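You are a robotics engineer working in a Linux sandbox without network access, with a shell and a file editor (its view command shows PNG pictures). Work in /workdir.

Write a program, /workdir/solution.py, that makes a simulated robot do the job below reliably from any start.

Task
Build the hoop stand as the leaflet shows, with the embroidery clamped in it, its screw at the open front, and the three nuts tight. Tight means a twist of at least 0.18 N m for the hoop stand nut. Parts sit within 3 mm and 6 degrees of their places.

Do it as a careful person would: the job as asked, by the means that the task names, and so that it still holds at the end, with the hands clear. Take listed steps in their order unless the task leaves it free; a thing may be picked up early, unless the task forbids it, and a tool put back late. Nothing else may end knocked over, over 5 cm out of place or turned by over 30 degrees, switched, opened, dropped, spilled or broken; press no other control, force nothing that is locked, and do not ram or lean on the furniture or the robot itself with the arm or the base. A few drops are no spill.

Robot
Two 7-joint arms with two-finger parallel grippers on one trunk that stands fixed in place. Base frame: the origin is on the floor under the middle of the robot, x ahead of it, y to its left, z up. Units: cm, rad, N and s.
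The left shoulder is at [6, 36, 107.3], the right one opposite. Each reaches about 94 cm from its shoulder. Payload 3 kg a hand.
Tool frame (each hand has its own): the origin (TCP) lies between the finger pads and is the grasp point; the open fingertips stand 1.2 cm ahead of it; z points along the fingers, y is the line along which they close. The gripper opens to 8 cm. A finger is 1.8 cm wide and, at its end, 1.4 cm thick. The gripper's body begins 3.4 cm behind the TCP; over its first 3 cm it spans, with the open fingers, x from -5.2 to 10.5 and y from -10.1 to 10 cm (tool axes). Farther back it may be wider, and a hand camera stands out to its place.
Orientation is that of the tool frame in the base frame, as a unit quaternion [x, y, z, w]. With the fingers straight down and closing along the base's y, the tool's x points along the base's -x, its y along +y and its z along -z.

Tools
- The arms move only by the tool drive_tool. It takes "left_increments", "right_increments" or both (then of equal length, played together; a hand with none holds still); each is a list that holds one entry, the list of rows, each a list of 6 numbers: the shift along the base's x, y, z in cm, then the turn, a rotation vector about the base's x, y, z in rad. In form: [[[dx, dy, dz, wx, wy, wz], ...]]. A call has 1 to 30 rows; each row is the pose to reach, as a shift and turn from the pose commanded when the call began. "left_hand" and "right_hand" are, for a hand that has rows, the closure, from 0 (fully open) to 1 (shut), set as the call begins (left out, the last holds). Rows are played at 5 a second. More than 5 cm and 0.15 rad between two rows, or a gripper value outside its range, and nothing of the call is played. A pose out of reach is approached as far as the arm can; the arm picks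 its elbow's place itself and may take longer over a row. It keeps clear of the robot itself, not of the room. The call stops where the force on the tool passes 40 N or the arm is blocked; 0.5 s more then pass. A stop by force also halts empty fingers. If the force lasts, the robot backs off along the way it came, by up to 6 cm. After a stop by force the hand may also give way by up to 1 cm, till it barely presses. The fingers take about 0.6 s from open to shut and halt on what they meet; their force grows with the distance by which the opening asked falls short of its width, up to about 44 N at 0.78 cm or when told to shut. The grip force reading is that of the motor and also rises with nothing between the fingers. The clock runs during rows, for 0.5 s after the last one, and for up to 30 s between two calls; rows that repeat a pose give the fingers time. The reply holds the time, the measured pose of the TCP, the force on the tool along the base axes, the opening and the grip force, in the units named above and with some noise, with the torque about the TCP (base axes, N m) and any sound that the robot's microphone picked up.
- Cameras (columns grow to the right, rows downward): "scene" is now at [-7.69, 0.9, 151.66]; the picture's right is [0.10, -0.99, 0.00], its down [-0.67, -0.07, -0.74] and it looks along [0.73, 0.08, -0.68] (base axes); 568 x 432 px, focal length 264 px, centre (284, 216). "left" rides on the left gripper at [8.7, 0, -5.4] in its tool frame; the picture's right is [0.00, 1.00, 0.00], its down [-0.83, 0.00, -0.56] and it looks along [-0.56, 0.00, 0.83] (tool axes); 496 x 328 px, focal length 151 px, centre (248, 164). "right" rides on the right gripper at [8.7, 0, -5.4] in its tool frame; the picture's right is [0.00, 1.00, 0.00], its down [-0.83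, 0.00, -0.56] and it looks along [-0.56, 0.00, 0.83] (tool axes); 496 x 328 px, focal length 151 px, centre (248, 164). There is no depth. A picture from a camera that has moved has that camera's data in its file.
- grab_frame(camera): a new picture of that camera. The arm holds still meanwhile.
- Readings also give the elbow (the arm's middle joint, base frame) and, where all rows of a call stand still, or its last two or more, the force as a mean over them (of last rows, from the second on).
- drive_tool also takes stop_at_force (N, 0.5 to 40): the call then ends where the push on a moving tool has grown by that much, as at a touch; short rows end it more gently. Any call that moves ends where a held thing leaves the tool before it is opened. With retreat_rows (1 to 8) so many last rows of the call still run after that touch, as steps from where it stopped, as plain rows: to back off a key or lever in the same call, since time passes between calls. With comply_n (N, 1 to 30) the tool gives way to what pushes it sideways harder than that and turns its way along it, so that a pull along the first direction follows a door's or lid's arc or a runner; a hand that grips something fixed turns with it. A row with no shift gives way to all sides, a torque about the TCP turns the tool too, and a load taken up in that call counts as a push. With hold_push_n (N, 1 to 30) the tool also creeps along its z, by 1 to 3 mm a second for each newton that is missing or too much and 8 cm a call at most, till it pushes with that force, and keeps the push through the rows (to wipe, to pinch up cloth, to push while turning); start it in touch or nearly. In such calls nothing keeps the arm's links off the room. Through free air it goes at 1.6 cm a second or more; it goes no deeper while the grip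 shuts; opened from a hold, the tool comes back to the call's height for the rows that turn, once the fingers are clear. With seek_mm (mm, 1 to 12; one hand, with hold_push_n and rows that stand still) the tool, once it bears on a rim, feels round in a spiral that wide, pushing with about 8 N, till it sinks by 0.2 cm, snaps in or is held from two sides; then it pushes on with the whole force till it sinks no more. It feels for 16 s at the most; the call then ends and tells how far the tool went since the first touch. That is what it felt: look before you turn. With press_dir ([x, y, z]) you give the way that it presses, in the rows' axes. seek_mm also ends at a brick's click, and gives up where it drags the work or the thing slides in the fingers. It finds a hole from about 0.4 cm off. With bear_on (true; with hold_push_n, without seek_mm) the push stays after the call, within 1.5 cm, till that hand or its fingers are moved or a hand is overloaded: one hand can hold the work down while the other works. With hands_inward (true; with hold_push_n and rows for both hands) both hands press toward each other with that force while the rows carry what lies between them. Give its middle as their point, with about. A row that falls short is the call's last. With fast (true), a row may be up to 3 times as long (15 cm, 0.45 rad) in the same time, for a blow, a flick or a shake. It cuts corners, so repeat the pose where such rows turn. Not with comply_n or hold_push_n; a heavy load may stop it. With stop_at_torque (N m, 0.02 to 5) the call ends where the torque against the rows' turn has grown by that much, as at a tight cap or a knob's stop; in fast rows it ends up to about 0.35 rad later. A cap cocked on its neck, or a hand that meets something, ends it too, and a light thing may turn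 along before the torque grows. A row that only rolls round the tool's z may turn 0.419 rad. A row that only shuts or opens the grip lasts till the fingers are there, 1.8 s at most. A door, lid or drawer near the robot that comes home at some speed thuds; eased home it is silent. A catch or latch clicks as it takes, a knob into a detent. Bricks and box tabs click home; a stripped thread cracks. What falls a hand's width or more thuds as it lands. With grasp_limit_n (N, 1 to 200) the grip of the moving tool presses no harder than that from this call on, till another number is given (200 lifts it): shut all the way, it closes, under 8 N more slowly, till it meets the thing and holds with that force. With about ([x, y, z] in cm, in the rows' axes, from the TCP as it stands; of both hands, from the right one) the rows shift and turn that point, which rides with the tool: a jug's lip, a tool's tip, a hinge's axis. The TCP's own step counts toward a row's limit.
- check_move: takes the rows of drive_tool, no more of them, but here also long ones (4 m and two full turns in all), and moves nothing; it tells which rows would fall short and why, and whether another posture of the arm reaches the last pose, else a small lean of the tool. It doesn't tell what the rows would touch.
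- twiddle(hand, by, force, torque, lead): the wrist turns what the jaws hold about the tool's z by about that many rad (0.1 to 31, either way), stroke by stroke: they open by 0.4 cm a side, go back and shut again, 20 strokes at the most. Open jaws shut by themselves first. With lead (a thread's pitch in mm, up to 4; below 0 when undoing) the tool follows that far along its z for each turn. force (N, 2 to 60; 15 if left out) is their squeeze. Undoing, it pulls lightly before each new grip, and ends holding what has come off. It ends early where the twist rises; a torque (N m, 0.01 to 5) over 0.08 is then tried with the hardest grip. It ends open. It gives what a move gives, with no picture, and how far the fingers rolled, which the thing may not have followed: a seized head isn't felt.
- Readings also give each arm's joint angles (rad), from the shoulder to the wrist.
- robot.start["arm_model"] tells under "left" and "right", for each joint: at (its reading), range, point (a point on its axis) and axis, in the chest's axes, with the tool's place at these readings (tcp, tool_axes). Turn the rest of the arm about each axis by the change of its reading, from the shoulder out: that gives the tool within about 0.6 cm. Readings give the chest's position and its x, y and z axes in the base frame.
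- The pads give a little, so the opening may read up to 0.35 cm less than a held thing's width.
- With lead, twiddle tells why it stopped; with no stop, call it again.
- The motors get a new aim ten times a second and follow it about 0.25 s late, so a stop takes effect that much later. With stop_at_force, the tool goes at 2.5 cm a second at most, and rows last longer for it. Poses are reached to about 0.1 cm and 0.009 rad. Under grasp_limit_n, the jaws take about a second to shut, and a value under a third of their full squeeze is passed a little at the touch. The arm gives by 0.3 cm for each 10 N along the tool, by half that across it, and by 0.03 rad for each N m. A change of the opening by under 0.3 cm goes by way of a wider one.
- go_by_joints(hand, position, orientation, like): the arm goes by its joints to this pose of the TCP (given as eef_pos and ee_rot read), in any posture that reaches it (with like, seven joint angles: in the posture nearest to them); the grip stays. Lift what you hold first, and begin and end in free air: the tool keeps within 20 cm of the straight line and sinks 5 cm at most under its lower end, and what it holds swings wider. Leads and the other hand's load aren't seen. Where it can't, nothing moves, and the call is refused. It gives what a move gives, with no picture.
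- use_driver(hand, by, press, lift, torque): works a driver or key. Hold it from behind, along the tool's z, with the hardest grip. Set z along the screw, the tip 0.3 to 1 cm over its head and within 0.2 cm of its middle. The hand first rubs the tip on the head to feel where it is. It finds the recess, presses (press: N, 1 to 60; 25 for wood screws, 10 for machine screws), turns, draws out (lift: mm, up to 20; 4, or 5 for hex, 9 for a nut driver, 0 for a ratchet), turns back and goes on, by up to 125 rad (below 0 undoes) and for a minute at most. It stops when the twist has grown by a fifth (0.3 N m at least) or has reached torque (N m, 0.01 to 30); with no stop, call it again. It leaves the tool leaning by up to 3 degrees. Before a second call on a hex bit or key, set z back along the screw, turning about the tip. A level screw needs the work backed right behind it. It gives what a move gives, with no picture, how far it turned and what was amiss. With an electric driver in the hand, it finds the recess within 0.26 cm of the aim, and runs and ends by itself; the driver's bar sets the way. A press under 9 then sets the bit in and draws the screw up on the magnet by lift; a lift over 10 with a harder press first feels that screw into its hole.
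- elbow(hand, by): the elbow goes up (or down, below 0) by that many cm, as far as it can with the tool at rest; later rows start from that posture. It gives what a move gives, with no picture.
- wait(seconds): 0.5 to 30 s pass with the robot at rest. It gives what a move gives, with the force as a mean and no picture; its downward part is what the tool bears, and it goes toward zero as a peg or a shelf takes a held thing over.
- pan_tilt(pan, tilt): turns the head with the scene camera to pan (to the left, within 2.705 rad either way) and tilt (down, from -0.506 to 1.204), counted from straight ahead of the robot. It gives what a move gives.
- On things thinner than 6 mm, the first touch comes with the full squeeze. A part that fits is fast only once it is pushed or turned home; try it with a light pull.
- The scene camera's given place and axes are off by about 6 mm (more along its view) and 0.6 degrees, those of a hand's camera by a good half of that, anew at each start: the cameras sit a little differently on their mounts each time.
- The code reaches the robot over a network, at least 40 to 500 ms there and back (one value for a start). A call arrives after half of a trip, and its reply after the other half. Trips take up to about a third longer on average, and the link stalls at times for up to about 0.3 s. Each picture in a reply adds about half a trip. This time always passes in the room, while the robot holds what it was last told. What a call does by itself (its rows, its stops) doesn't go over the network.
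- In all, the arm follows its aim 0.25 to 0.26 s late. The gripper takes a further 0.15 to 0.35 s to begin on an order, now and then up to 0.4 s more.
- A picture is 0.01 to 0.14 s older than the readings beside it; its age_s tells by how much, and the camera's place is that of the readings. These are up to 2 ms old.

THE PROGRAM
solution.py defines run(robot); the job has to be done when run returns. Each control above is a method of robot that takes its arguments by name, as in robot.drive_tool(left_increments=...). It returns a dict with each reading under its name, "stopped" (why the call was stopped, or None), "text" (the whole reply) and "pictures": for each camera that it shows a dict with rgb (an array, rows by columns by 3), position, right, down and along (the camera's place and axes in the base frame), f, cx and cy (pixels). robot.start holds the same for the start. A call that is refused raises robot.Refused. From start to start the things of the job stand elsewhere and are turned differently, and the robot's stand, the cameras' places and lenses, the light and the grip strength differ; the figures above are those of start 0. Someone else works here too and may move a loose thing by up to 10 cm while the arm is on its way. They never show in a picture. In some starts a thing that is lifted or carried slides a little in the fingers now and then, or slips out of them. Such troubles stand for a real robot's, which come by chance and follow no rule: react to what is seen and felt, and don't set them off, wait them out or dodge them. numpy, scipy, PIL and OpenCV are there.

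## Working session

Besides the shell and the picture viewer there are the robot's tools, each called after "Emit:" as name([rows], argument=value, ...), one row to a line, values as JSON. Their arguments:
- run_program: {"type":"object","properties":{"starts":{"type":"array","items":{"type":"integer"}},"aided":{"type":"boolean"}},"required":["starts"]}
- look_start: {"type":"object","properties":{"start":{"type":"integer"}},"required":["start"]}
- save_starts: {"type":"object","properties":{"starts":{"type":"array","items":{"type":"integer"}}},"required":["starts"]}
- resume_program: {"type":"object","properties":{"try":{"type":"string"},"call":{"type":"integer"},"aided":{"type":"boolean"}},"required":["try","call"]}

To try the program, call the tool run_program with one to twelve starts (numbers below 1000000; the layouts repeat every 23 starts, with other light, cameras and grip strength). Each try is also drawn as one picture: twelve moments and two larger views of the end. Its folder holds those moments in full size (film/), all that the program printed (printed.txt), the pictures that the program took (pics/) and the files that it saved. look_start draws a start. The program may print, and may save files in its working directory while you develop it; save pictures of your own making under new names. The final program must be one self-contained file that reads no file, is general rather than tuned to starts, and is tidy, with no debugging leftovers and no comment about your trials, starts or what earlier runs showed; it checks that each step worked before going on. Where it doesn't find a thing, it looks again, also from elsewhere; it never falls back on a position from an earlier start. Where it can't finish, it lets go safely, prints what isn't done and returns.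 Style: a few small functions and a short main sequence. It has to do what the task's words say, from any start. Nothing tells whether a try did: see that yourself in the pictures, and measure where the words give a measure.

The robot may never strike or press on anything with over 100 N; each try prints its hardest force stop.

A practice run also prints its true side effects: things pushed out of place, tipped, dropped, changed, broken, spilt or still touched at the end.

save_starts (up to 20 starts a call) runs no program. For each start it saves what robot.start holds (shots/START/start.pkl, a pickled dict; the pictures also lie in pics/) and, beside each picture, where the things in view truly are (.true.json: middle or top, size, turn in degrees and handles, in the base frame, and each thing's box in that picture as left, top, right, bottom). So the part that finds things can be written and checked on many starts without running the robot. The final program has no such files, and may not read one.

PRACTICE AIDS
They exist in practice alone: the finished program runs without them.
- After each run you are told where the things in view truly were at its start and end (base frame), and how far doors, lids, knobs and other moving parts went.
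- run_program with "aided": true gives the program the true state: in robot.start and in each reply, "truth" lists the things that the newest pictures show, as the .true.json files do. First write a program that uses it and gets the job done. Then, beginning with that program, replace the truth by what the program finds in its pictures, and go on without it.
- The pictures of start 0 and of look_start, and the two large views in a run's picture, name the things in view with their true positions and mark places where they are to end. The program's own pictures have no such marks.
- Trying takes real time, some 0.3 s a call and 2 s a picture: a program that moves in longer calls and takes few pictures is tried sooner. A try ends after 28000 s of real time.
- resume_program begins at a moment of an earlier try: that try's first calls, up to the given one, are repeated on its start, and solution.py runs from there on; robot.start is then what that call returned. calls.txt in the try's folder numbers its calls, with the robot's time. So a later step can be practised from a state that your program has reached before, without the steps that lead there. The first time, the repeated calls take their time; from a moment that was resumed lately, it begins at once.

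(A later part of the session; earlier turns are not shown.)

```bash
cd /workdir && ls && wc -l src/*.py solution.py && cat build.sh && grep -c dev_drop solution.py; tail -30 solution.py
```

```text
build.sh
cal0.py
dev_drop.py
dev_log.py
dev_rec.py
dv.py
e.py
ed.py
ex11.py
ins.py
lg.sh
lib0.py
meas.py
mkres.py
mos.py
old
pics
rec.py
runs
shots
show.py
sl.py
solution.py
src
start0
t1.py
t10.py
t11.py
t12.py
t13.py
t14.py
t15.py
t16.py
t17.py
t18.py
t19.py
t2.py
t20.py
t21.py
t22.py
t23.py
t24.py
t25.py
t26.py
t27.py
t28.py
t3.py
t4.py
t5.py
t6.py
t7.py
t8.py
t9.py
tab.py
top.py
tw.py
x1.py
   239 src/a_model.py
   120 src/b_arm.py
   131 src/c_view.py
   285 src/d_find.py
   259 src/e_plan.py
   534 src/f_job.py
  1662 solution.py
  3230 total
#!/bin/bash
# ./build.sh dev  -> logging build;  ./build.sh -> final build
cd /workdir
if [ "$1" = dev ]; then cat src/*.py dev_rec.py dev_log.py > solution.py; else cat src/*.py | grep -vE '^\s*DBG(FIT)?\(' > solution.py; fi
python3 -c "import runpy; runpy.run_path('solution.py')" && wc -l solution.py
0
        R.note(dict(what='hold',k=R.k-1,kind=k.name,hold=a[0].hold,mount=a[0].mount))
    elif what in('over','down'): print(h,a[0].load.kind.name,_f((a[0].pose@a[0].hold-a[1])[:3,3]),'f',a[0].force,'w',a[0].width,_rel(a[0].load.kind,inv(a[2].base.pose)@a[1]),getattr(R,'st','')); R.st=''
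    elif what=='placed': print(h,a[0].kind.name,'seen',_f((a[0].pose-a[1])[:3,3]),_rel(a[0].kind,inv(a[2].base.pose)@a[1]))
    elif what=='step': print(h,a[0].name,_f(a[1][:3,3]),'-----------'); R.tag=a[0].name; R.note(dict(what='state',kind='',n=R.n,state=([(t.kind.name,t.pose,t.slot,t.twist) for t in a[2].things],[(m.mount,m.load and (m.load.kind.name,m.load.pose),m.hold) for m in a[2].arms])))
    elif what=='stroke':
        T=R.truth; n=min([t for t in T if 'stand nut' in t['name']],key=lambda t:norm(t['centre']-a[0].pose[:3,3]),default=None)
        print(h,'%.2f'%a[1],_f(a[0].pose[:3,3]),'twist',a[0].twist,'f',a[0].force,'w',a[0].width,n and (n['centre'],n['yaw']),_rel(HOOP,pose(*RING_CENTRE,10.97)),'STOP'*bool(a[2]),getattr(R,'st','')); R.st=''
    elif what=='gone':
        if a[2]>.08 and a[3]<50*a[0].kind.width: print(h,a[0].kind.name,_f(a[1:]))
    elif what=='peaks': pass
    elif what=='settle': R.st=getattr(R,'st','')+' %.0f'%(100*norm(a[0]))
    elif what=='end':
        R.grab_frame(camera='scene') if R.truth else 0
        for kind,slot in STEPS: print(h,kind.name,_rel(kind,slot))
        print(h,[l for l in R.last['text'].split('\n') if 'so far' in l])
    else: print(h,*a)
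_run=run
def run(robot):
    import sys,traceback
    REC.append(Recorder(robot)); out=sys.stdout; sys.stdout=open('log.txt','w',buffering=1)
    import signal
    def late(*a): raise TimeoutError('real time cap')
    try: signal.signal(signal.SIGALRM,late); signal.alarm(78*60)
    except Exception as e: print('no alarm',e)
    try: _run(REC[0])
    except Exception: traceback.print_exc(file=sys.stdout)
    finally:
        sys.stdout.close(); sys.stdout=out
        print(''.join(l for l in open('log.txt') if not l[:4].strip().isdigit())[-300:])
Arm.force=property(lambda s:np.array(REC[0].last[s.name+'_ft_force']))
```

Emit:
run_program(starts=[138,139,140,141,142,143,144,145,146,147,148,149])

```text
start 138: the program ran to its end; ended at 2086 s after 891 calls; force stops 0; side effects: none; picture: runs/034_start138/film.png
truly, at the start (base frame, cm): hoop stand base middle [83.2, 2.8, 76.0], turned -90.0 degrees; walnut leg middle [64.8, 36.2, 81.6], turned -90.0 degrees; walnut leg middle [64.8, 31.2, 81.6], turned -90.0 degrees; walnut leg middle [64.9, 26.2, 81.6], turned -90.0 degrees; hoop seat ring middle [80.3, 36.1, 76.2], turned 80.0 degrees; beaded embroidery hoop middle [81.8, -22.2, 75.7], turned -90.0 degrees; walnut clamp disc middle [64.9, 19.5, 76.0], turned -90.0 degrees; walnut clamp disc middle [64.9, 12.9, 76.0], turned -90.0 degrees; walnut clamp disc middle [65.0, 6.3, 76.0], turned -90.0 degrees; brass spool pin middle [65.1, -16.5, 78.1], turned -90.0 degrees; purple nylon reel middle [62.9, -25.9, 76.9], turned 176.0 degrees; brass spool pin middle [65.1, -20.5, 78.1], turned -90.0 degrees; blue nylon reel middle [69.0, -19.5, 76.9], turned 101.0 degrees; hoop stand nut middle [65.0, -0.1, 75.7], turned -90.0 degrees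; hoop stand nut middle [65.0, -5.7, 75.7], turned -90.0 degrees; hoop stand nut middle [63.2, -13.2, 75.7], turned -124.0 degrees
truly, at the end (base frame, cm): hoop stand base middle [76.7, 2.4, 76.0], turned -91.0 degrees; walnut leg middle [70.4, 10.2, 82.3], turned -95.0 degrees; walnut leg middle [70.1, -5.0, 82.3], turned -93.0 degrees; walnut leg middle [83.4, 2.3, 82.3], turned 176.0 degrees; hoop seat ring middle [74.2, 3.3, 86.2], turned 29.0 degrees; beaded embroidery hoop middle [74.1, 2.6, 86.6], turned -91.0 degrees; walnut clamp disc middle [70.1, -5.1, 87.8], turned -91.0 degrees; walnut clamp disc middle [83.4, 2.3, 87.8], turned -61.0 degrees; walnut clamp disc middle [70.4, 10.2, 87.8], turned -61.0 degrees; brass spool pin middle [83.3, -6.7, 78.6], turned -91.0 degrees; blue nylon reel middle [83.3, -6.8, 78.9], turned 100.0 degrees; hoop stand nut middle [70.4, 10.2, 88.9], turned -104.0 degrees; hoop stand nut middle [83.4, 2.3, 88.9], turned -153.0 degrees; hoop stand nut middle [70.1, -5.0, 88.9], turned -106.0 degrees
The hoop stand is built and its nuts are tight.

start 139: the program ran to its end; ended at 1964 s after 890 calls; force stops 0; side effects: none; picture: runs/034_start139/film.png
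truly, at the start (base frame, cm): hoop stand base middle [83.7, -7.5, 76.0], turned -90.0 degrees; walnut leg middle [65.5, 26.0, 81.6], turned -90.0 degrees; walnut leg middle [65.5, 21.0, 81.6], turned -90.0 degrees; walnut leg middle [65.5, 16.0, 81.6], turned -90.0 degrees; hoop seat ring middle [81.5, 18.0, 77.0], turned -90.0 degrees; beaded embroidery hoop middle [82.2, -32.5, 75.7], turned -90.0 degrees; walnut clamp disc middle [65.5, 9.3, 76.0], turned -90.0 degrees; walnut clamp disc middle [65.5, 2.7, 76.0], turned -90.0 degrees; walnut clamp disc middle [65.5, -3.9, 76.0], turned -90.0 degrees; brass spool pin middle [65.5, -26.7, 78.1], turned -90.0 degrees; purple nylon reel middle [69.5, -35.9, 76.9], turned -114.0 degrees; brass spool pin middle [65.5, -30.7, 78.1], turned -90.0 degrees; blue nylon reel middle [70.9, -18.2, 76.9], turned 29.0 degrees; hoop stand nut middle [65.5, -10.3, 75.7], turned -90.0 degrees; hoop stand nut middle [65.5, -15.9, 75.7], turned -90.0 degrees; hoop stand nut middle [65.5, -21.5, 75.7], turned -90.0 degrees
truly, at the end (base frame, cm): hoop stand base middle [77.9, -4.9, 76.0], turned -93.0 degrees; walnut leg middle [71.0, -12.2, 82.3], turned -96.0 degrees; walnut leg middle [71.8, 3.0, 82.4], turned -96.0 degrees; hoop seat ring middle [76.8, -4.9, 86.2], turned -93.0 degrees; beaded embroidery hoop middle [75.3, -4.7, 86.6], turned -93.0 degrees; walnut clamp disc middle [71.8, 2.9, 87.8], turned -94.0 degrees; walnut clamp disc middle [84.6, -5.3, 87.8], turned -94.0 degrees; walnut clamp disc middle [71.1, -12.3, 87.8], turned -94.0 degrees; blue nylon reel middle [84.1, -14.3, 78.9], turned 25.0 degrees; hoop stand nut middle [84.6, -5.3, 88.9], turned -93.0 degrees; hoop stand nut middle [71.8, 3.0, 89.0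], turned -121.0 degrees; hoop stand nut middle [71.0, -12.2, 88.9], turned -152.0 degrees
The hoop stand is built and its nuts are tight.

start 140: the program ran to its end; ended at 2308 s after 941 calls; force stops 0; side effects: none; picture: runs/034_start140/film.png
truly, at the start (base frame, cm): hoop stand base middle [83.7, 2.5, 76.0], turned -90.0 degrees; walnut leg middle [65.5, 36.0, 81.6], turned -90.0 degrees; walnut leg middle [65.5, 31.0, 81.6], turned -90.0 degrees; walnut leg middle [65.5, 26.0, 81.6], turned -90.0 degrees; hoop seat ring middle [81.5, 28.0, 77.0], turned -90.0 degrees; beaded embroidery hoop middle [82.2, -22.5, 75.7], turned -90.0 degrees; walnut clamp disc middle [65.5, 19.3, 76.0], turned -90.0 degrees; walnut clamp disc middle [65.5, 12.7, 76.0], turned -90.0 degrees; walnut clamp disc middle [65.5, 6.1, 76.0], turned -90.0 degrees; brass spool pin middle [65.5, -16.7, 78.1], turned -90.0 degrees; purple nylon reel middle [68.9, -21.1, 76.9], turned -13.0 degrees; brass spool pin middle [65.5, -20.7, 78.1], turned -90.0 degrees; blue nylon reel middle [57.1, -27.1, 75.9], turned -25.0 degrees; hoop stand nut middle [65.5, -0.3, 75.7], turned -90.0 degrees; hoop stand nut middle [65.5, -5.9, 75.7], turned -90.0 degrees; hoop stand nut middle [64.2, -12.5, 75.7], turned 14.0 degrees
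truly, at the end (base frame, cm): hoop stand base middle [78.0, 2.1, 76.0], turned -92.0 degrees; walnut leg middle [71.8, 9.8, 82.3], turned -95.0 degrees; walnut leg middle [71.3, -5.3, 82.3], turned -92.0 degrees; walnut leg middle [84.7, 1.9, 82.3], turned 175.0 degrees; hoop seat ring middle [76.9, 2.1, 86.2], turned -91.0 degrees; beaded embroidery hoop middle [75.5, 2.3, 86.6], turned -92.0 degrees; walnut clamp disc middle [71.4, -5.4, 87.8], turned -34.0 degrees; walnut clamp disc middle [84.7, 1.9, 87.8], turned -77.0 degrees; walnut clamp disc middle [71.8, 9.8, 87.8], turned -75.0 degrees; brass spool pin middle [84.5, -7.1, 78.6], turned -89.0 degrees; blue nylon reel middle [84.5, -7.2, 78.9], turned -175.0 degrees; hoop stand nut middle [71.8, 9.8, 88.9], turned -104.0 degrees; hoop stand nut middle [84.7, 1.9, 88.9], turned -155.0 degrees; hoop stand nut middle [71.3, -5.3, 88.9], turned -57.0 degrees
Looking again: the right hand did not get through
The hoop stand is built and its nuts are tight.

start 141: the program ran to its end; ended at 1873 s after 934 calls; force stops 0; side effects: none; picture: runs/034_start141/film.png
truly, at the start (base frame, cm): hoop stand base middle [83.7, -7.5, 76.0], turned -90.0 degrees; walnut leg middle [65.5, 26.0, 81.6], turned -90.0 degrees; walnut leg middle [65.5, 21.0, 81.6], turned -90.0 degrees; walnut leg middle [65.5, 16.0, 81.6], turned -90.0 degrees; hoop seat ring middle [81.5, 18.0, 77.0], turned -90.0 degrees; beaded embroidery hoop middle [82.2, -32.5, 75.7], turned -90.0 degrees; walnut clamp disc middle [65.5, 9.3, 76.0], turned -90.0 degrees; walnut clamp disc middle [65.5, 2.7, 76.0], turned -90.0 degrees; walnut clamp disc middle [65.5, -3.9, 76.0], turned -90.0 degrees; brass spool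 pin middle [65.5, -26.7, 78.1], turned -90.0 degrees; purple nylon reel middle [60.1, -17.2, 76.9], turned -118.0 degrees; brass spool pin middle [65.5, -30.7, 78.1], turned -90.0 degrees; blue nylon reel middle [65.8, -45.1, 76.9], turned 38.0 degrees; hoop stand nut middle [65.5, -10.3, 75.7], turned -90.0 degrees; hoop stand nut middle [65.5, -15.9, 75.7], turned -90.0 degrees; hoop stand nut middle [65.5, -21.5, 75.7], turned -90.0 degrees
truly, at the end (base frame, cm): hoop stand base middle [78.3, -4.8, 76.0], turned -94.0 degrees; walnut leg middle [71.2, -12.0, 82.3], turned -98.0 degrees; walnut leg middle [72.4, 3.3, 82.3], turned -97.0 degrees; hoop seat ring middle [77.1, -4.7, 86.2], turned -94.0 degrees; beaded embroidery hoop middle [75.7, -4.4, 86.6], turned -94.0 degrees; walnut clamp disc middle [72.3, 3.3, 87.8], turned -107.0 degrees; walnut clamp disc middle [84.9, -5.4, 87.9], turned -65.0 degrees; walnut clamp disc middle [71.2, -11.9, 87.8], turned -110.0 degrees; blue nylon reel middle [84.3, -14.4, 78.9], turned 64.0 degrees; hoop stand nut middle [72.3, 3.3, 88.9], turned -95.0 degrees; hoop stand nut middle [84.9, -5.3, 89.0], turned -126.0 degrees; hoop stand nut middle [71.1, -12.0, 88.9], turned -153.0 degrees
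Looking again: the nut has gone from where it was
The hoop stand is built and its nuts are tight.

start 142: the program ran to its end; ended at 2310 s after 1039 calls; force stops 0; side effects: none; picture: runs/034_start142/film.png
truly, at the start (base frame, cm): hoop stand base middle [83.7, 2.5, 76.0], turned -90.0 degrees; walnut leg middle [65.5, 36.0, 81.6], turned -90.0 degrees; walnut leg middle [65.5, 31.0, 81.6], turned -90.0 degrees; walnut leg middle [65.5, 26.0, 81.6], turned -90.0 degrees; hoop seat ring middle [78.3, 37.7, 76.6], turned -82.0 degrees; beaded embroidery hoop middle [83.1, -24.0, 75.7], turned 92.0 degrees; walnut clamp disc middle [65.5, 19.3, 76.0], turned -90.0 degrees; walnut clamp disc middle [65.5, 12.7, 76.0], turned -90.0 degrees; walnut clamp disc middle [65.5, 6.1, 76.0], turned -90.0 degrees; brass spool pin middle [65.5, -16.7, 78.1], turned -90.0 degrees; purple nylon reel middle [71.2, 0.1, 76.9], turned -28.0 degrees; brass spool pin middle [65.5, -20.7, 78.1], turned -90.0 degrees; blue nylon reel middle [78.0, -35.9, 76.9], turned -150.0 degrees; hoop stand nut middle [65.5, -0.3, 75.7], turned -90.0 degrees; hoop stand nut middle [65.5, -5.9, 75.7], turned -90.0 degrees; hoop stand nut middle [65.5, -11.5, 75.7], turned -90.0 degrees
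truly, at the end (base frame, cm): hoop stand base middle [77.6, 2.2, 76.0], turned -93.0 degrees; walnut leg middle [71.5, 10.2, 82.3], turned -97.0 degrees; walnut leg middle [70.8, -5.0, 82.3], turned -96.0 degrees; walnut leg middle [84.3, 1.9, 82.3], turned 174.0 degrees; hoop seat ring middle [76.5, 2.3, 86.2], turned -92.0 degrees; beaded embroidery hoop middle [75.0, 2.3, 86.6], turned -91.0 degrees; walnut clamp disc middle [70.8, -5.1, 87.8], turned -93.0 degrees; walnut clamp disc middle [84.2, 1.9, 87.8], turned -78.0 degrees; walnut clamp disc middle [71.5, 10.1, 87.8], turned -63.0 degrees; brass spool pin middle [83.9, -7.1, 78.6], turned -92.0 degrees; blue nylon reel middle [83.9, -7.1, 78.9], turned -136.0 degrees; hoop stand nut middle [71.5, 10.2, 88.9], turned -108.0 degrees; hoop stand nut middle [84.3, 1.9, 88.9], turned -138.0 degrees; hoop stand nut middle [70.8, -5.0, 88.9], turned -136.0 degrees
Looking again: a part has slipped out of the fingers
Looking again: the right hand did not get through
The hoop stand is built and its nuts are tight.

start 143: the program ran to its end; ended at 2301 s after 1079 calls; force stops 0; side effects: none; picture: runs/034_start143/film.png
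truly, at the start (base frame, cm): hoop stand base middle [83.7, 2.5, 76.0], turned -90.0 degrees; walnut leg middle [65.5, 36.0, 81.6], turned -90.0 degrees; walnut leg middle [65.5, 31.0, 81.6], turned -90.0 degrees; walnut leg middle [65.5, 26.0, 81.6], turned -90.0 degrees; hoop seat ring middle [81.5, 28.0, 77.0], turned -90.0 degrees; beaded embroidery hoop middle [82.2, -22.5, 75.7], turned -90.0 degrees; walnut clamp disc middle [65.5, 19.3, 76.0], turned -90.0 degrees; walnut clamp disc middle [65.5, 12.7, 76.0], turned -90.0 degrees; walnut clamp disc middle [65.5, 6.1, 76.0], turned -90.0 degrees; brass spool pin middle [65.5, -16.7, 78.1], turned -90.0 degrees; purple nylon reel middle [61.3, -17.8, 76.9], turned 74.0 degrees; brass spool pin middle [65.5, -20.7, 78.1], turned -90.0 degrees; blue nylon reel middle [59.8, -34.1, 76.9], turned -28.0 degrees; hoop stand nut middle [65.5, -0.3, 75.7], turned -90.0 degrees; hoop stand nut middle [65.5, -5.9, 75.7], turned -90.0 degrees; hoop stand nut middle [65.5, -11.5, 75.7], turned -90.0 degrees
truly, at the end (base frame, cm): hoop stand base middle [77.4, 2.4, 76.0], turned -91.0 degrees; walnut leg middle [71.1, 10.2, 82.3], turned -95.0 degrees; walnut leg middle [70.7, -5.0, 82.4], turned -95.0 degrees; walnut leg middle [84.1, 2.2, 82.3], turned 175.0 degrees; hoop seat ring middle [76.4, 2.5, 86.2], turned -91.0 degrees; beaded embroidery hoop middle [74.7, 2.4, 86.6], turned -91.0 degrees; walnut clamp disc middle [70.8, -5.0, 87.8], turned -91.0 degrees; walnut clamp disc middle [84.1, 2.3, 87.8], turned -62.0 degrees; walnut clamp disc middle [71.2, 10.2, 87.8], turned -124.0 degrees; brass spool pin middle [83.9, -6.7, 78.6], turned -90.0 degrees; blue nylon reel middle [83.8, -6.8, 78.9], turned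 -58.0 degrees; hoop stand nut middle [71.1, 10.2, 88.9], turned -136.0 degrees; hoop stand nut middle [84.1, 2.3, 88.9], turned 78.0 degrees; hoop stand nut middle [70.7, -5.0, 88.9], turned -130.0 degrees
Looking again: the nut has gone from where it was
Looking again: a part has slipped out of the fingers
Looking again: the nut has gone from where it was
Looking again: a part has slipped out of the fingers
The hoop stand is built and its nuts are tight.

start 144: the program ran to its end; ended at 2101 s after 1027 calls; force stops 0; side effects: none; picture: runs/034_start144/film.png
truly, at the start (base frame, cm): hoop stand base middle [83.7, 2.5, 76.0], turned -90.0 degrees; walnut leg middle [65.5, 36.0, 81.6], turned -90.0 degrees; walnut leg middle [65.5, 31.0, 81.6], turned -90.0 degrees; walnut leg middle [65.5, 26.0, 81.6], turned -90.0 degrees; hoop seat ring middle [79.1, 38.4, 76.6], turned 160.0 degrees; beaded embroidery hoop middle [82.2, -22.5, 75.7], turned -90.0 degrees; walnut clamp disc middle [65.5, 19.3, 76.0], turned -90.0 degrees; walnut clamp disc middle [65.5, 12.7, 76.0], turned -90.0 degrees; walnut clamp disc middle [65.5, 6.1, 76.0], turned -90.0 degrees; brass spool pin middle [65.5, -16.7, 78.1], turned -90.0 degrees; purple nylon reel middle [73.2, -34.5, 76.9], turned 78.0 degrees; brass spool pin middle [65.5, -20.7, 78.1], turned -90.0 degrees; blue nylon reel middle [70.1, 0.0, 76.9], turned 83.0 degrees; hoop stand nut middle [65.5, -0.3, 75.7], turned -90.0 degrees; hoop stand nut middle [65.5, -5.9, 75.7], turned -90.0 degrees; hoop stand nut middle [65.5, -11.5, 75.7], turned -90.0 degrees
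truly, at the end (base frame, cm): hoop stand base middle [77.1, 2.3, 76.0], turned -92.0 degrees; walnut leg middle [70.8, 10.1, 82.3], turned -95.0 degrees; walnut leg middle [70.4, -5.1, 82.3], turned -95.0 degrees; walnut leg middle [83.8, 2.1, 82.4], turned 175.0 degrees; hoop seat ring middle [74.6, 1.5, 86.2], turned 149.0 degrees; beaded embroidery hoop middle [74.5, 2.4, 86.6], turned -92.0 degrees; walnut clamp disc middle [70.4, -5.1, 87.8], turned -91.0 degrees; walnut clamp disc middle [83.7, 2.1, 87.8], turned -93.0 degrees; walnut clamp disc middle [70.8, 10.1, 87.8], turned -51.0 degrees; brass spool pin middle [83.5, -6.9, 78.6], turned -91.0 degrees; blue nylon reel middle [83.6, -6.9, 78.9], turned 17.0 degrees; hoop stand nut middle [70.8, 10.1, 88.9], turned -91.0 degrees; hoop stand nut middle [83.8, 2.1, 88.9], turned -153.0 degrees; hoop stand nut middle [70.4, -5.1, 88.9], turned -137.0 degrees
Looking again: the hoop has gone from where it was
Looking again: the right hand did not get through
The hoop stand is built and its nuts are tight.

start 145: the program ran to its end; ended at 1329 s after 593 calls; force stops 0; side effects: none; picture: runs/034_start145/film.png
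truly, at the start (base frame, cm): hoop stand base middle [79.8, -9.6, 76.0], turned -98.0 degrees; walnut leg middle [65.5, 26.0, 81.6], turned -90.0 degrees; walnut leg middle [65.5, 21.0, 81.6], turned -90.0 degrees; walnut leg middle [65.5, 16.0, 81.6], turned -90.0 degrees; hoop seat ring middle [78.7, 14.2, 77.0], turned 0.0 degrees; beaded embroidery hoop middle [82.2, -32.5, 75.7], turned -90.0 degrees; walnut clamp disc middle [65.5, 9.3, 76.0], turned -90.0 degrees; walnut clamp disc middle [65.5, 2.7, 76.0], turned -90.0 degrees; walnut clamp disc middle [65.5, -3.9, 76.0], turned -90.0 degrees; brass spool pin middle [65.5, -26.7, 78.1], turned -90.0 degrees; purple nylon reel middle [61.4, -44.7, 76.9], turned -59.0 degrees; brass spool pin middle [65.5, -30.7, 78.1], turned -90.0 degrees; blue nylon reel middle [66.4, -48.6, 75.9], turned 135.0 degrees; hoop stand nut middle [64.0, -8.8, 75.7], turned -27.0 degrees; hoop stand nut middle [65.5, -15.9, 75.7], turned -90.0 degrees; hoop stand nut middle [65.5, -21.5, 75.7], turned -90.0 degrees
truly, at the end (base frame, cm): hoop stand base middle [76.6, -10.5, 76.0], turned -99.0 degrees; walnut leg middle [69.0, -17.1, 82.3], turned -101.0 degrees; walnut leg middle [71.3, -2.0, 82.3], turned -99.0 degrees; walnut leg middle [83.2, -11.5, 82.3], turned -99.0 degrees; hoop seat ring middle [74.1, -9.2, 86.2], turned 21.0 degrees; beaded embroidery hoop middle [73.9, -10.3, 86.6], turned -101.0 degrees; walnut clamp disc middle [65.5, 9.3, 76.0], turned -90.0 degrees; walnut clamp disc middle [65.5, 2.7, 76.0], turned -90.0 degrees; walnut clamp disc middle [77.8, 12.8, 75.4], turned -150.0 degrees; brass spool pin middle [84.6, -2.6, 78.6], turned -26.0 degrees; purple nylon reel middle [84.6, -2.7,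 78.9], turned 146.0 degrees; blue nylon reel middle [82.0, -20.5, 78.9], turned 80.0 degrees; hoop stand nut middle [62.2, -35.8, 75.7], turned -42.0 degrees; hoop stand nut middle [62.2, -13.8, 75.7], turned -98.0 degrees; hoop stand nut middle [65.1, -21.6, 75.7], turned -88.0 degrees
ight and within reach
Looking again: no hoop is in sight and within reach
Looking again: no hoop is in sight and within reach
Not done: a hoop is not built in; a disc is not built in; a disc is not built in; a disc is not built in; a nut is not built in; a nut is not built in; a nut is not built in

start 146: the program ran to its end; ended at 1128 s after 466 calls; force stops 0; side effects: none; picture: runs/034_start146/film.png
truly, at the start (base frame, cm): hoop stand base middle [83.9, -2.7, 76.0], turned -93.0 degrees; walnut leg middle [70.5, 31.0, 81.6], turned -90.0 degrees; walnut leg middle [70.5, 26.0, 81.6], turned -90.0 degrees; walnut leg middle [70.5, 21.0, 81.6], turned -90.0 degrees; hoop seat ring middle [86.9, 26.8, 76.5], turned -84.0 degrees; beaded embroidery hoop middle [87.2, -27.5, 75.7], turned -90.0 degrees; walnut clamp disc middle [70.5, 14.3, 76.0], turned -90.0 degrees; walnut clamp disc middle [70.5, 7.7, 76.0], turned -90.0 degrees; walnut clamp disc middle [70.5, 1.1, 76.0], turned -90.0 degrees; brass spool pin middle [70.5, -21.7, 78.1], turned -90.0 degrees; purple nylon reel middle [81.1, -39.9, 76.9], turned 83.0 degrees; brass spool pin middle [70.5, -25.7, 78.1], turned -90.0 degrees; blue nylon reel middle [75.2, -43.6, 75.3], turned 170.0 degrees; hoop stand nut middle [70.5, -5.3, 75.7], turned -90.0 degrees; hoop stand nut middle [70.5, -10.9, 75.7], turned -90.0 degrees; hoop stand nut middle [70.5, -16.5, 75.7], turned -90.0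 degrees
truly, at the end (base frame, cm): hoop stand base middle [82.0, -1.9, 76.0], turned -94.0 degrees; walnut leg middle [70.5, 31.0, 81.6], turned -90.0 degrees; walnut leg middle [70.5, 26.0, 81.6], turned -90.0 degrees; walnut leg middle [70.5, 21.0, 81.6], turned -90.0 degrees; hoop seat ring middle [86.9, 26.8, 76.5], turned -84.0 degrees; beaded embroidery hoop middle [87.2, -27.5, 75.7], turned -90.0 degrees; walnut clamp disc middle [70.5, 14.3, 76.0], turned -90.0 degrees; walnut clamp disc middle [70.5, 7.7, 76.0], turned -90.0 degrees; walnut clamp disc middle [70.5, 1.1, 76.0], turned -90.0 degrees; brass spool pin middle [89.4, 6.6, 78.7], turned -49.0 degrees; purple nylon reel middle [89.4, 6.5, 78.9], turned 83.0 degrees; brass spool pin middle [88.1, -11.4, 78.6], turned -124.0 degrees; blue nylon reel middle [75.2, -43.6, 75.3], turned 170.0 degrees; hoop stand nut middle [70.5, -5.3, 75.7], turned -90.0 degrees; hoop stand nut middle [70.5, -10.9, 75.7], turned -90.0 degrees; hoop stand nut middle [70.5, -16.5, 75.7], turned -90.0 degrees
uilt in; a blue reel is not built in; a leg is not built in; a leg is not built in; a leg is not built in; a seat ring is not built in; a hoop is not built in; a disc is not built in; a disc is not built in; a disc is not built in; a nut is not built in; a nut is not built in; a nut is not built in

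start 147: the program ran to its end; ended at 1893 s after 896 calls; force stops 0; side effects: none; picture: runs/034_start147/film.png
truly, at the start (base frame, cm): hoop stand base middle [83.7, -2.5, 76.0], turned -90.0 degrees; walnut leg middle [65.5, 31.0, 81.6], turned -90.0 degrees; walnut leg middle [65.5, 26.0, 81.6], turned -90.0 degrees; walnut leg middle [65.5, 21.0, 81.6], turned -90.0 degrees; hoop seat ring middle [81.4, 31.5, 76.2], turned -1.0 degrees; beaded embroidery hoop middle [83.1, -25.3, 75.7], turned -89.0 degrees; walnut clamp disc middle [65.5, 14.3, 76.0], turned -90.0 degrees; walnut clamp disc middle [65.5, 7.7, 76.0], turned -90.0 degrees; walnut clamp disc middle [65.5, 1.1, 76.0], turned -90.0 degrees; brass spool pin middle [65.5, -21.7, 78.1], turned -90.0 degrees; purple nylon reel middle [57.7, -28.2, 75.9], turned 26.0 degrees; brass spool pin middle [65.5, -25.7, 78.1], turned -90.0 degrees; blue nylon reel middle [70.1, -45.4, 75.9], turned 140.0 degrees; hoop stand nut middle [64.7, -3.6, 75.7], turned 23.0 degrees; hoop stand nut middle [65.5, -10.9, 75.7], turned -90.0 degrees; hoop stand nut middle [65.5, -16.5, 75.7], turned -90.0 degrees
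truly, at the end (base frame, cm): hoop stand base middle [78.1, -2.6, 76.0], turned -94.0 degrees; walnut leg middle [71.1, -9.8, 82.3], turned -97.0 degrees; walnut leg middle [72.1, 5.4, 82.3], turned -97.0 degrees; walnut leg middle [84.7, -3.1, 82.4], turned -97.0 degrees; hoop seat ring middle [75.5, -1.5, 86.2], turned 26.0 degrees; beaded embroidery hoop middle [75.5, -2.4, 86.6], turned -94.0 degrees; walnut clamp disc middle [72.1, 5.5, 87.8], turned -82.0 degrees; walnut clamp disc middle [84.7, -3.0, 87.8], turned -65.0 degrees; walnut clamp disc middle [71.1, -9.8, 87.8], turned -108.0 degrees; blue nylon reel middle [84.1, -12.0, 78.9], turned -164.0 degrees; hoop stand nut middle [71.1, -9.8, 88.9], turned -22.0 degrees; hoop stand nut middle [84.7, -3.1, 88.9], turned -126.0 degrees; hoop stand nut middle [72.1, 5.4, 88.9], turned -138.0 degrees
The hoop stand is built and its nuts are tight.

start 148: the program ran to its end; ended at 1025 s after 461 calls; force stops 0; side effects: none; picture: runs/034_start148/film.png
truly, at the start (base frame, cm): hoop stand base middle [83.7, -2.5, 76.0], turned -90.0 degrees; walnut leg middle [65.5, 31.0, 81.6], turned -90.0 degrees; walnut leg middle [65.5, 26.0, 81.6], turned -90.0 degrees; walnut leg middle [65.5, 21.0, 81.6], turned -90.0 degrees; hoop seat ring middle [80.2, 31.6, 76.5], turned -93.0 degrees; beaded embroidery hoop middle [82.2, -27.5, 75.7], turned -90.0 degrees; walnut clamp disc middle [65.5, 14.3, 76.0], turned -90.0 degrees; walnut clamp disc middle [65.5, 7.7, 76.0], turned -90.0 degrees; walnut clamp disc middle [65.5, 1.1, 76.0], turned -90.0 degrees; brass spool pin middle [65.5, -21.7, 78.1], turned -90.0 degrees; purple nylon reel middle [82.2, -39.7, 76.9], turned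 48.0 degrees; brass spool pin middle [65.5, -25.7, 78.1], turned -90.0 degrees; blue nylon reel middle [57.5, -18.4, 75.9], turned -85.0 degrees; hoop stand nut middle [65.5, -5.3, 75.7], turned -90.0 degrees; hoop stand nut middle [65.5, -10.9, 75.7], turned -90.0 degrees; hoop stand nut middle [63.7, -15.5, 75.7], turned -4.0 degrees
truly, at the end (base frame, cm): hoop stand base middle [77.8, -2.6, 76.0], turned -91.0 degrees; walnut leg middle [65.5, 31.0, 81.6], turned -90.0 degrees; walnut leg middle [65.5, 26.0, 81.6], turned -90.0 degrees; walnut leg middle [65.5, 21.0, 81.6], turned -90.0 degrees; hoop seat ring middle [80.2, 31.6, 76.5], turned -93.0 degrees; beaded embroidery hoop middle [82.2, -27.5, 75.7], turned -90.0 degrees; walnut clamp disc middle [65.5, 14.3, 76.0], turned -90.0 degrees; walnut clamp disc middle [65.5, 7.7, 76.0], turned -90.0 degrees; walnut clamp disc middle [65.5, 1.1, 76.0], turned -90.0 degrees; brass spool pin middle [84.7, 6.2, 78.7], turned -63.0 degrees; purple nylon reel middle [84.7, 6.2, 78.9], turned 91.0 degrees; brass spool pin middle [84.4, -11.7, 78.6], turned -91.0 degrees; blue nylon reel middle [57.5, -18.4, 75.9], turned -85.0 degrees; hoop stand nut middle [65.5, -5.3, 75.7], turned -90.0 degrees; hoop stand nut middle [65.5, -10.9, 75.7], turned -90.0 degrees; hoop stand nut middle [63.7, -15.5, 75.7], turned -4.0 degrees
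uilt in; a blue reel is not built in; a leg is not built in; a leg is not built in; a leg is not built in; a seat ring is not built in; a hoop is not built in; a disc is not built in; a disc is not built in; a disc is not built in; a nut is not built in; a nut is not built in; a nut is not built in

start 149: the program ran to its end; ended at 1850 s after 886 calls; force stops 0; side effects: none; picture: runs/034_start149/film.png
truly, at the start (base frame, cm): hoop stand base middle [83.7, 7.5, 76.0], turned -90.0 degrees; walnut leg middle [65.5, 41.0, 81.6], turned -90.0 degrees; walnut leg middle [65.5, 36.0, 81.6], turned -90.0 degrees; walnut leg middle [65.5, 31.0, 81.6], turned -90.0 degrees; hoop seat ring middle [77.7, 37.7, 77.0], turned 3.0 degrees; beaded embroidery hoop middle [82.2, -17.5, 75.7], turned -90.0 degrees; walnut clamp disc middle [65.5, 24.3, 76.0], turned -90.0 degrees; walnut clamp disc middle [65.5, 17.7, 76.0], turned -90.0 degrees; walnut clamp disc middle [65.5, 11.1, 76.0], turned -90.0 degrees; brass spool pin middle [65.5, -11.7, 78.1], turned -90.0 degrees; purple nylon reel middle [70.9, -33.6, 75.9], turned 156.0 degrees; brass spool pin middle [65.5, -15.7, 78.1], turned -90.0 degrees; blue nylon reel middle [69.7, -3.5, 76.9], turned 103.0 degrees; hoop stand nut middle [65.5, 4.7, 75.7], turned -90.0 degrees; hoop stand nut middle [65.5, -0.9, 75.7], turned -90.0 degrees; hoop stand nut middle [65.5, -6.5, 75.7], turned -90.0 degrees
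truly, at the end (base frame, cm): hoop stand base middle [77.8, 4.7, 76.0], turned -92.0 degrees; walnut leg middle [71.6, 12.4, 82.4], turned -94.0 degrees; walnut leg middle [71.2, -2.8, 82.3], turned -93.0 degrees; walnut leg middle [84.5, 4.5, 82.3], turned 176.0 degrees; hoop seat ring middle [75.3, 5.6, 86.2], turned 29.0 degrees; beaded embroidery hoop middle [75.4, 4.7, 86.6], turned -91.0 degrees; walnut clamp disc middle [71.2, -2.8, 87.8], turned -106.0 degrees; walnut clamp disc middle [84.5, 4.5, 87.8], turned -31.0 degrees; walnut clamp disc middle [71.5, 12.4, 87.8], turned -62.0 degrees; brass spool pin middle [84.3, -4.5, 78.6], turned -76.0 degrees; blue nylon reel middle [84.3, -4.6, 78.9], turned 87.0 degrees; hoop stand nut middle [71.6, 12.4, 88.9], turned -85.0 degrees; hoop stand nut middle [84.5, 4.5, 88.9], turned -131.0 degrees; hoop stand nut middle [71.2, -2.8, 88.9], turned -132.0 degrees
The hoop stand is built and its nuts are tight.
```

```bash
cd /workdir && for s in 145 146 148; do echo == $s; grep -v '^ *[0-9]' runs/034_start$s/log.txt | cut -c1-150 | uniq -c; done; cat lg.sh
```

```text
== 145
      1 Looking again: the hoop is not in its place
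      7 Looking again: no hoop is in sight and within reach
      1 Not done: a hoop is not built in; a disc is not built in; a disc is not built in; a disc is not built in; a nut is not built in; a nut is not built in
== 146
      1 Looking again: the purple reel is not in its place
      7 Looking again: no purple reel is in sight and within reach
      1 Not done: a purple reel is not built in; a blue reel is not built in; a leg is not built in; a leg is not built in; a leg is not built in; a seat ring
== 148
      1 Looking again: the purple reel is not in its place
      7 Looking again: no purple reel is in sight and within reach
      1 Not done: a purple reel is not built in; a blue reel is not built in; a leg is not built in; a leg is not built in; a leg is not built in; a seat ring
#!/bin/bash
# lg.sh run start [from to]: compact log
f=runs/$(printf %03d $1)_start$2/log.txt
python3 - $f ${3:-0} ${4:-99999} <<'P'
import sys,re
L=open(sys.argv[1]).read().split('\n'); a,b=int(sys.argv[2]),int(sys.argv[3]); n=0
sv={l[:4] for l in L if ' things ' in l}
for l in L:
    if l[:4].strip().isdigit(): n=int(l[:4])
    if not a<=n<=b or ' elbow left' in l or ' elbow right' in l or ' guess ' in l or ' end ' in l: continue
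    if l[:4] in sv and ' track ' in l: continue
    if ' things ' in l: l=l[:28]
    print(l[:175].replace('-0.00','0').replace('0.00','0').replace(' 0.',' .').replace('-0.','-.').replace('(0.','(.').replace('[0.','[.').replace('  ',' '))
P
```

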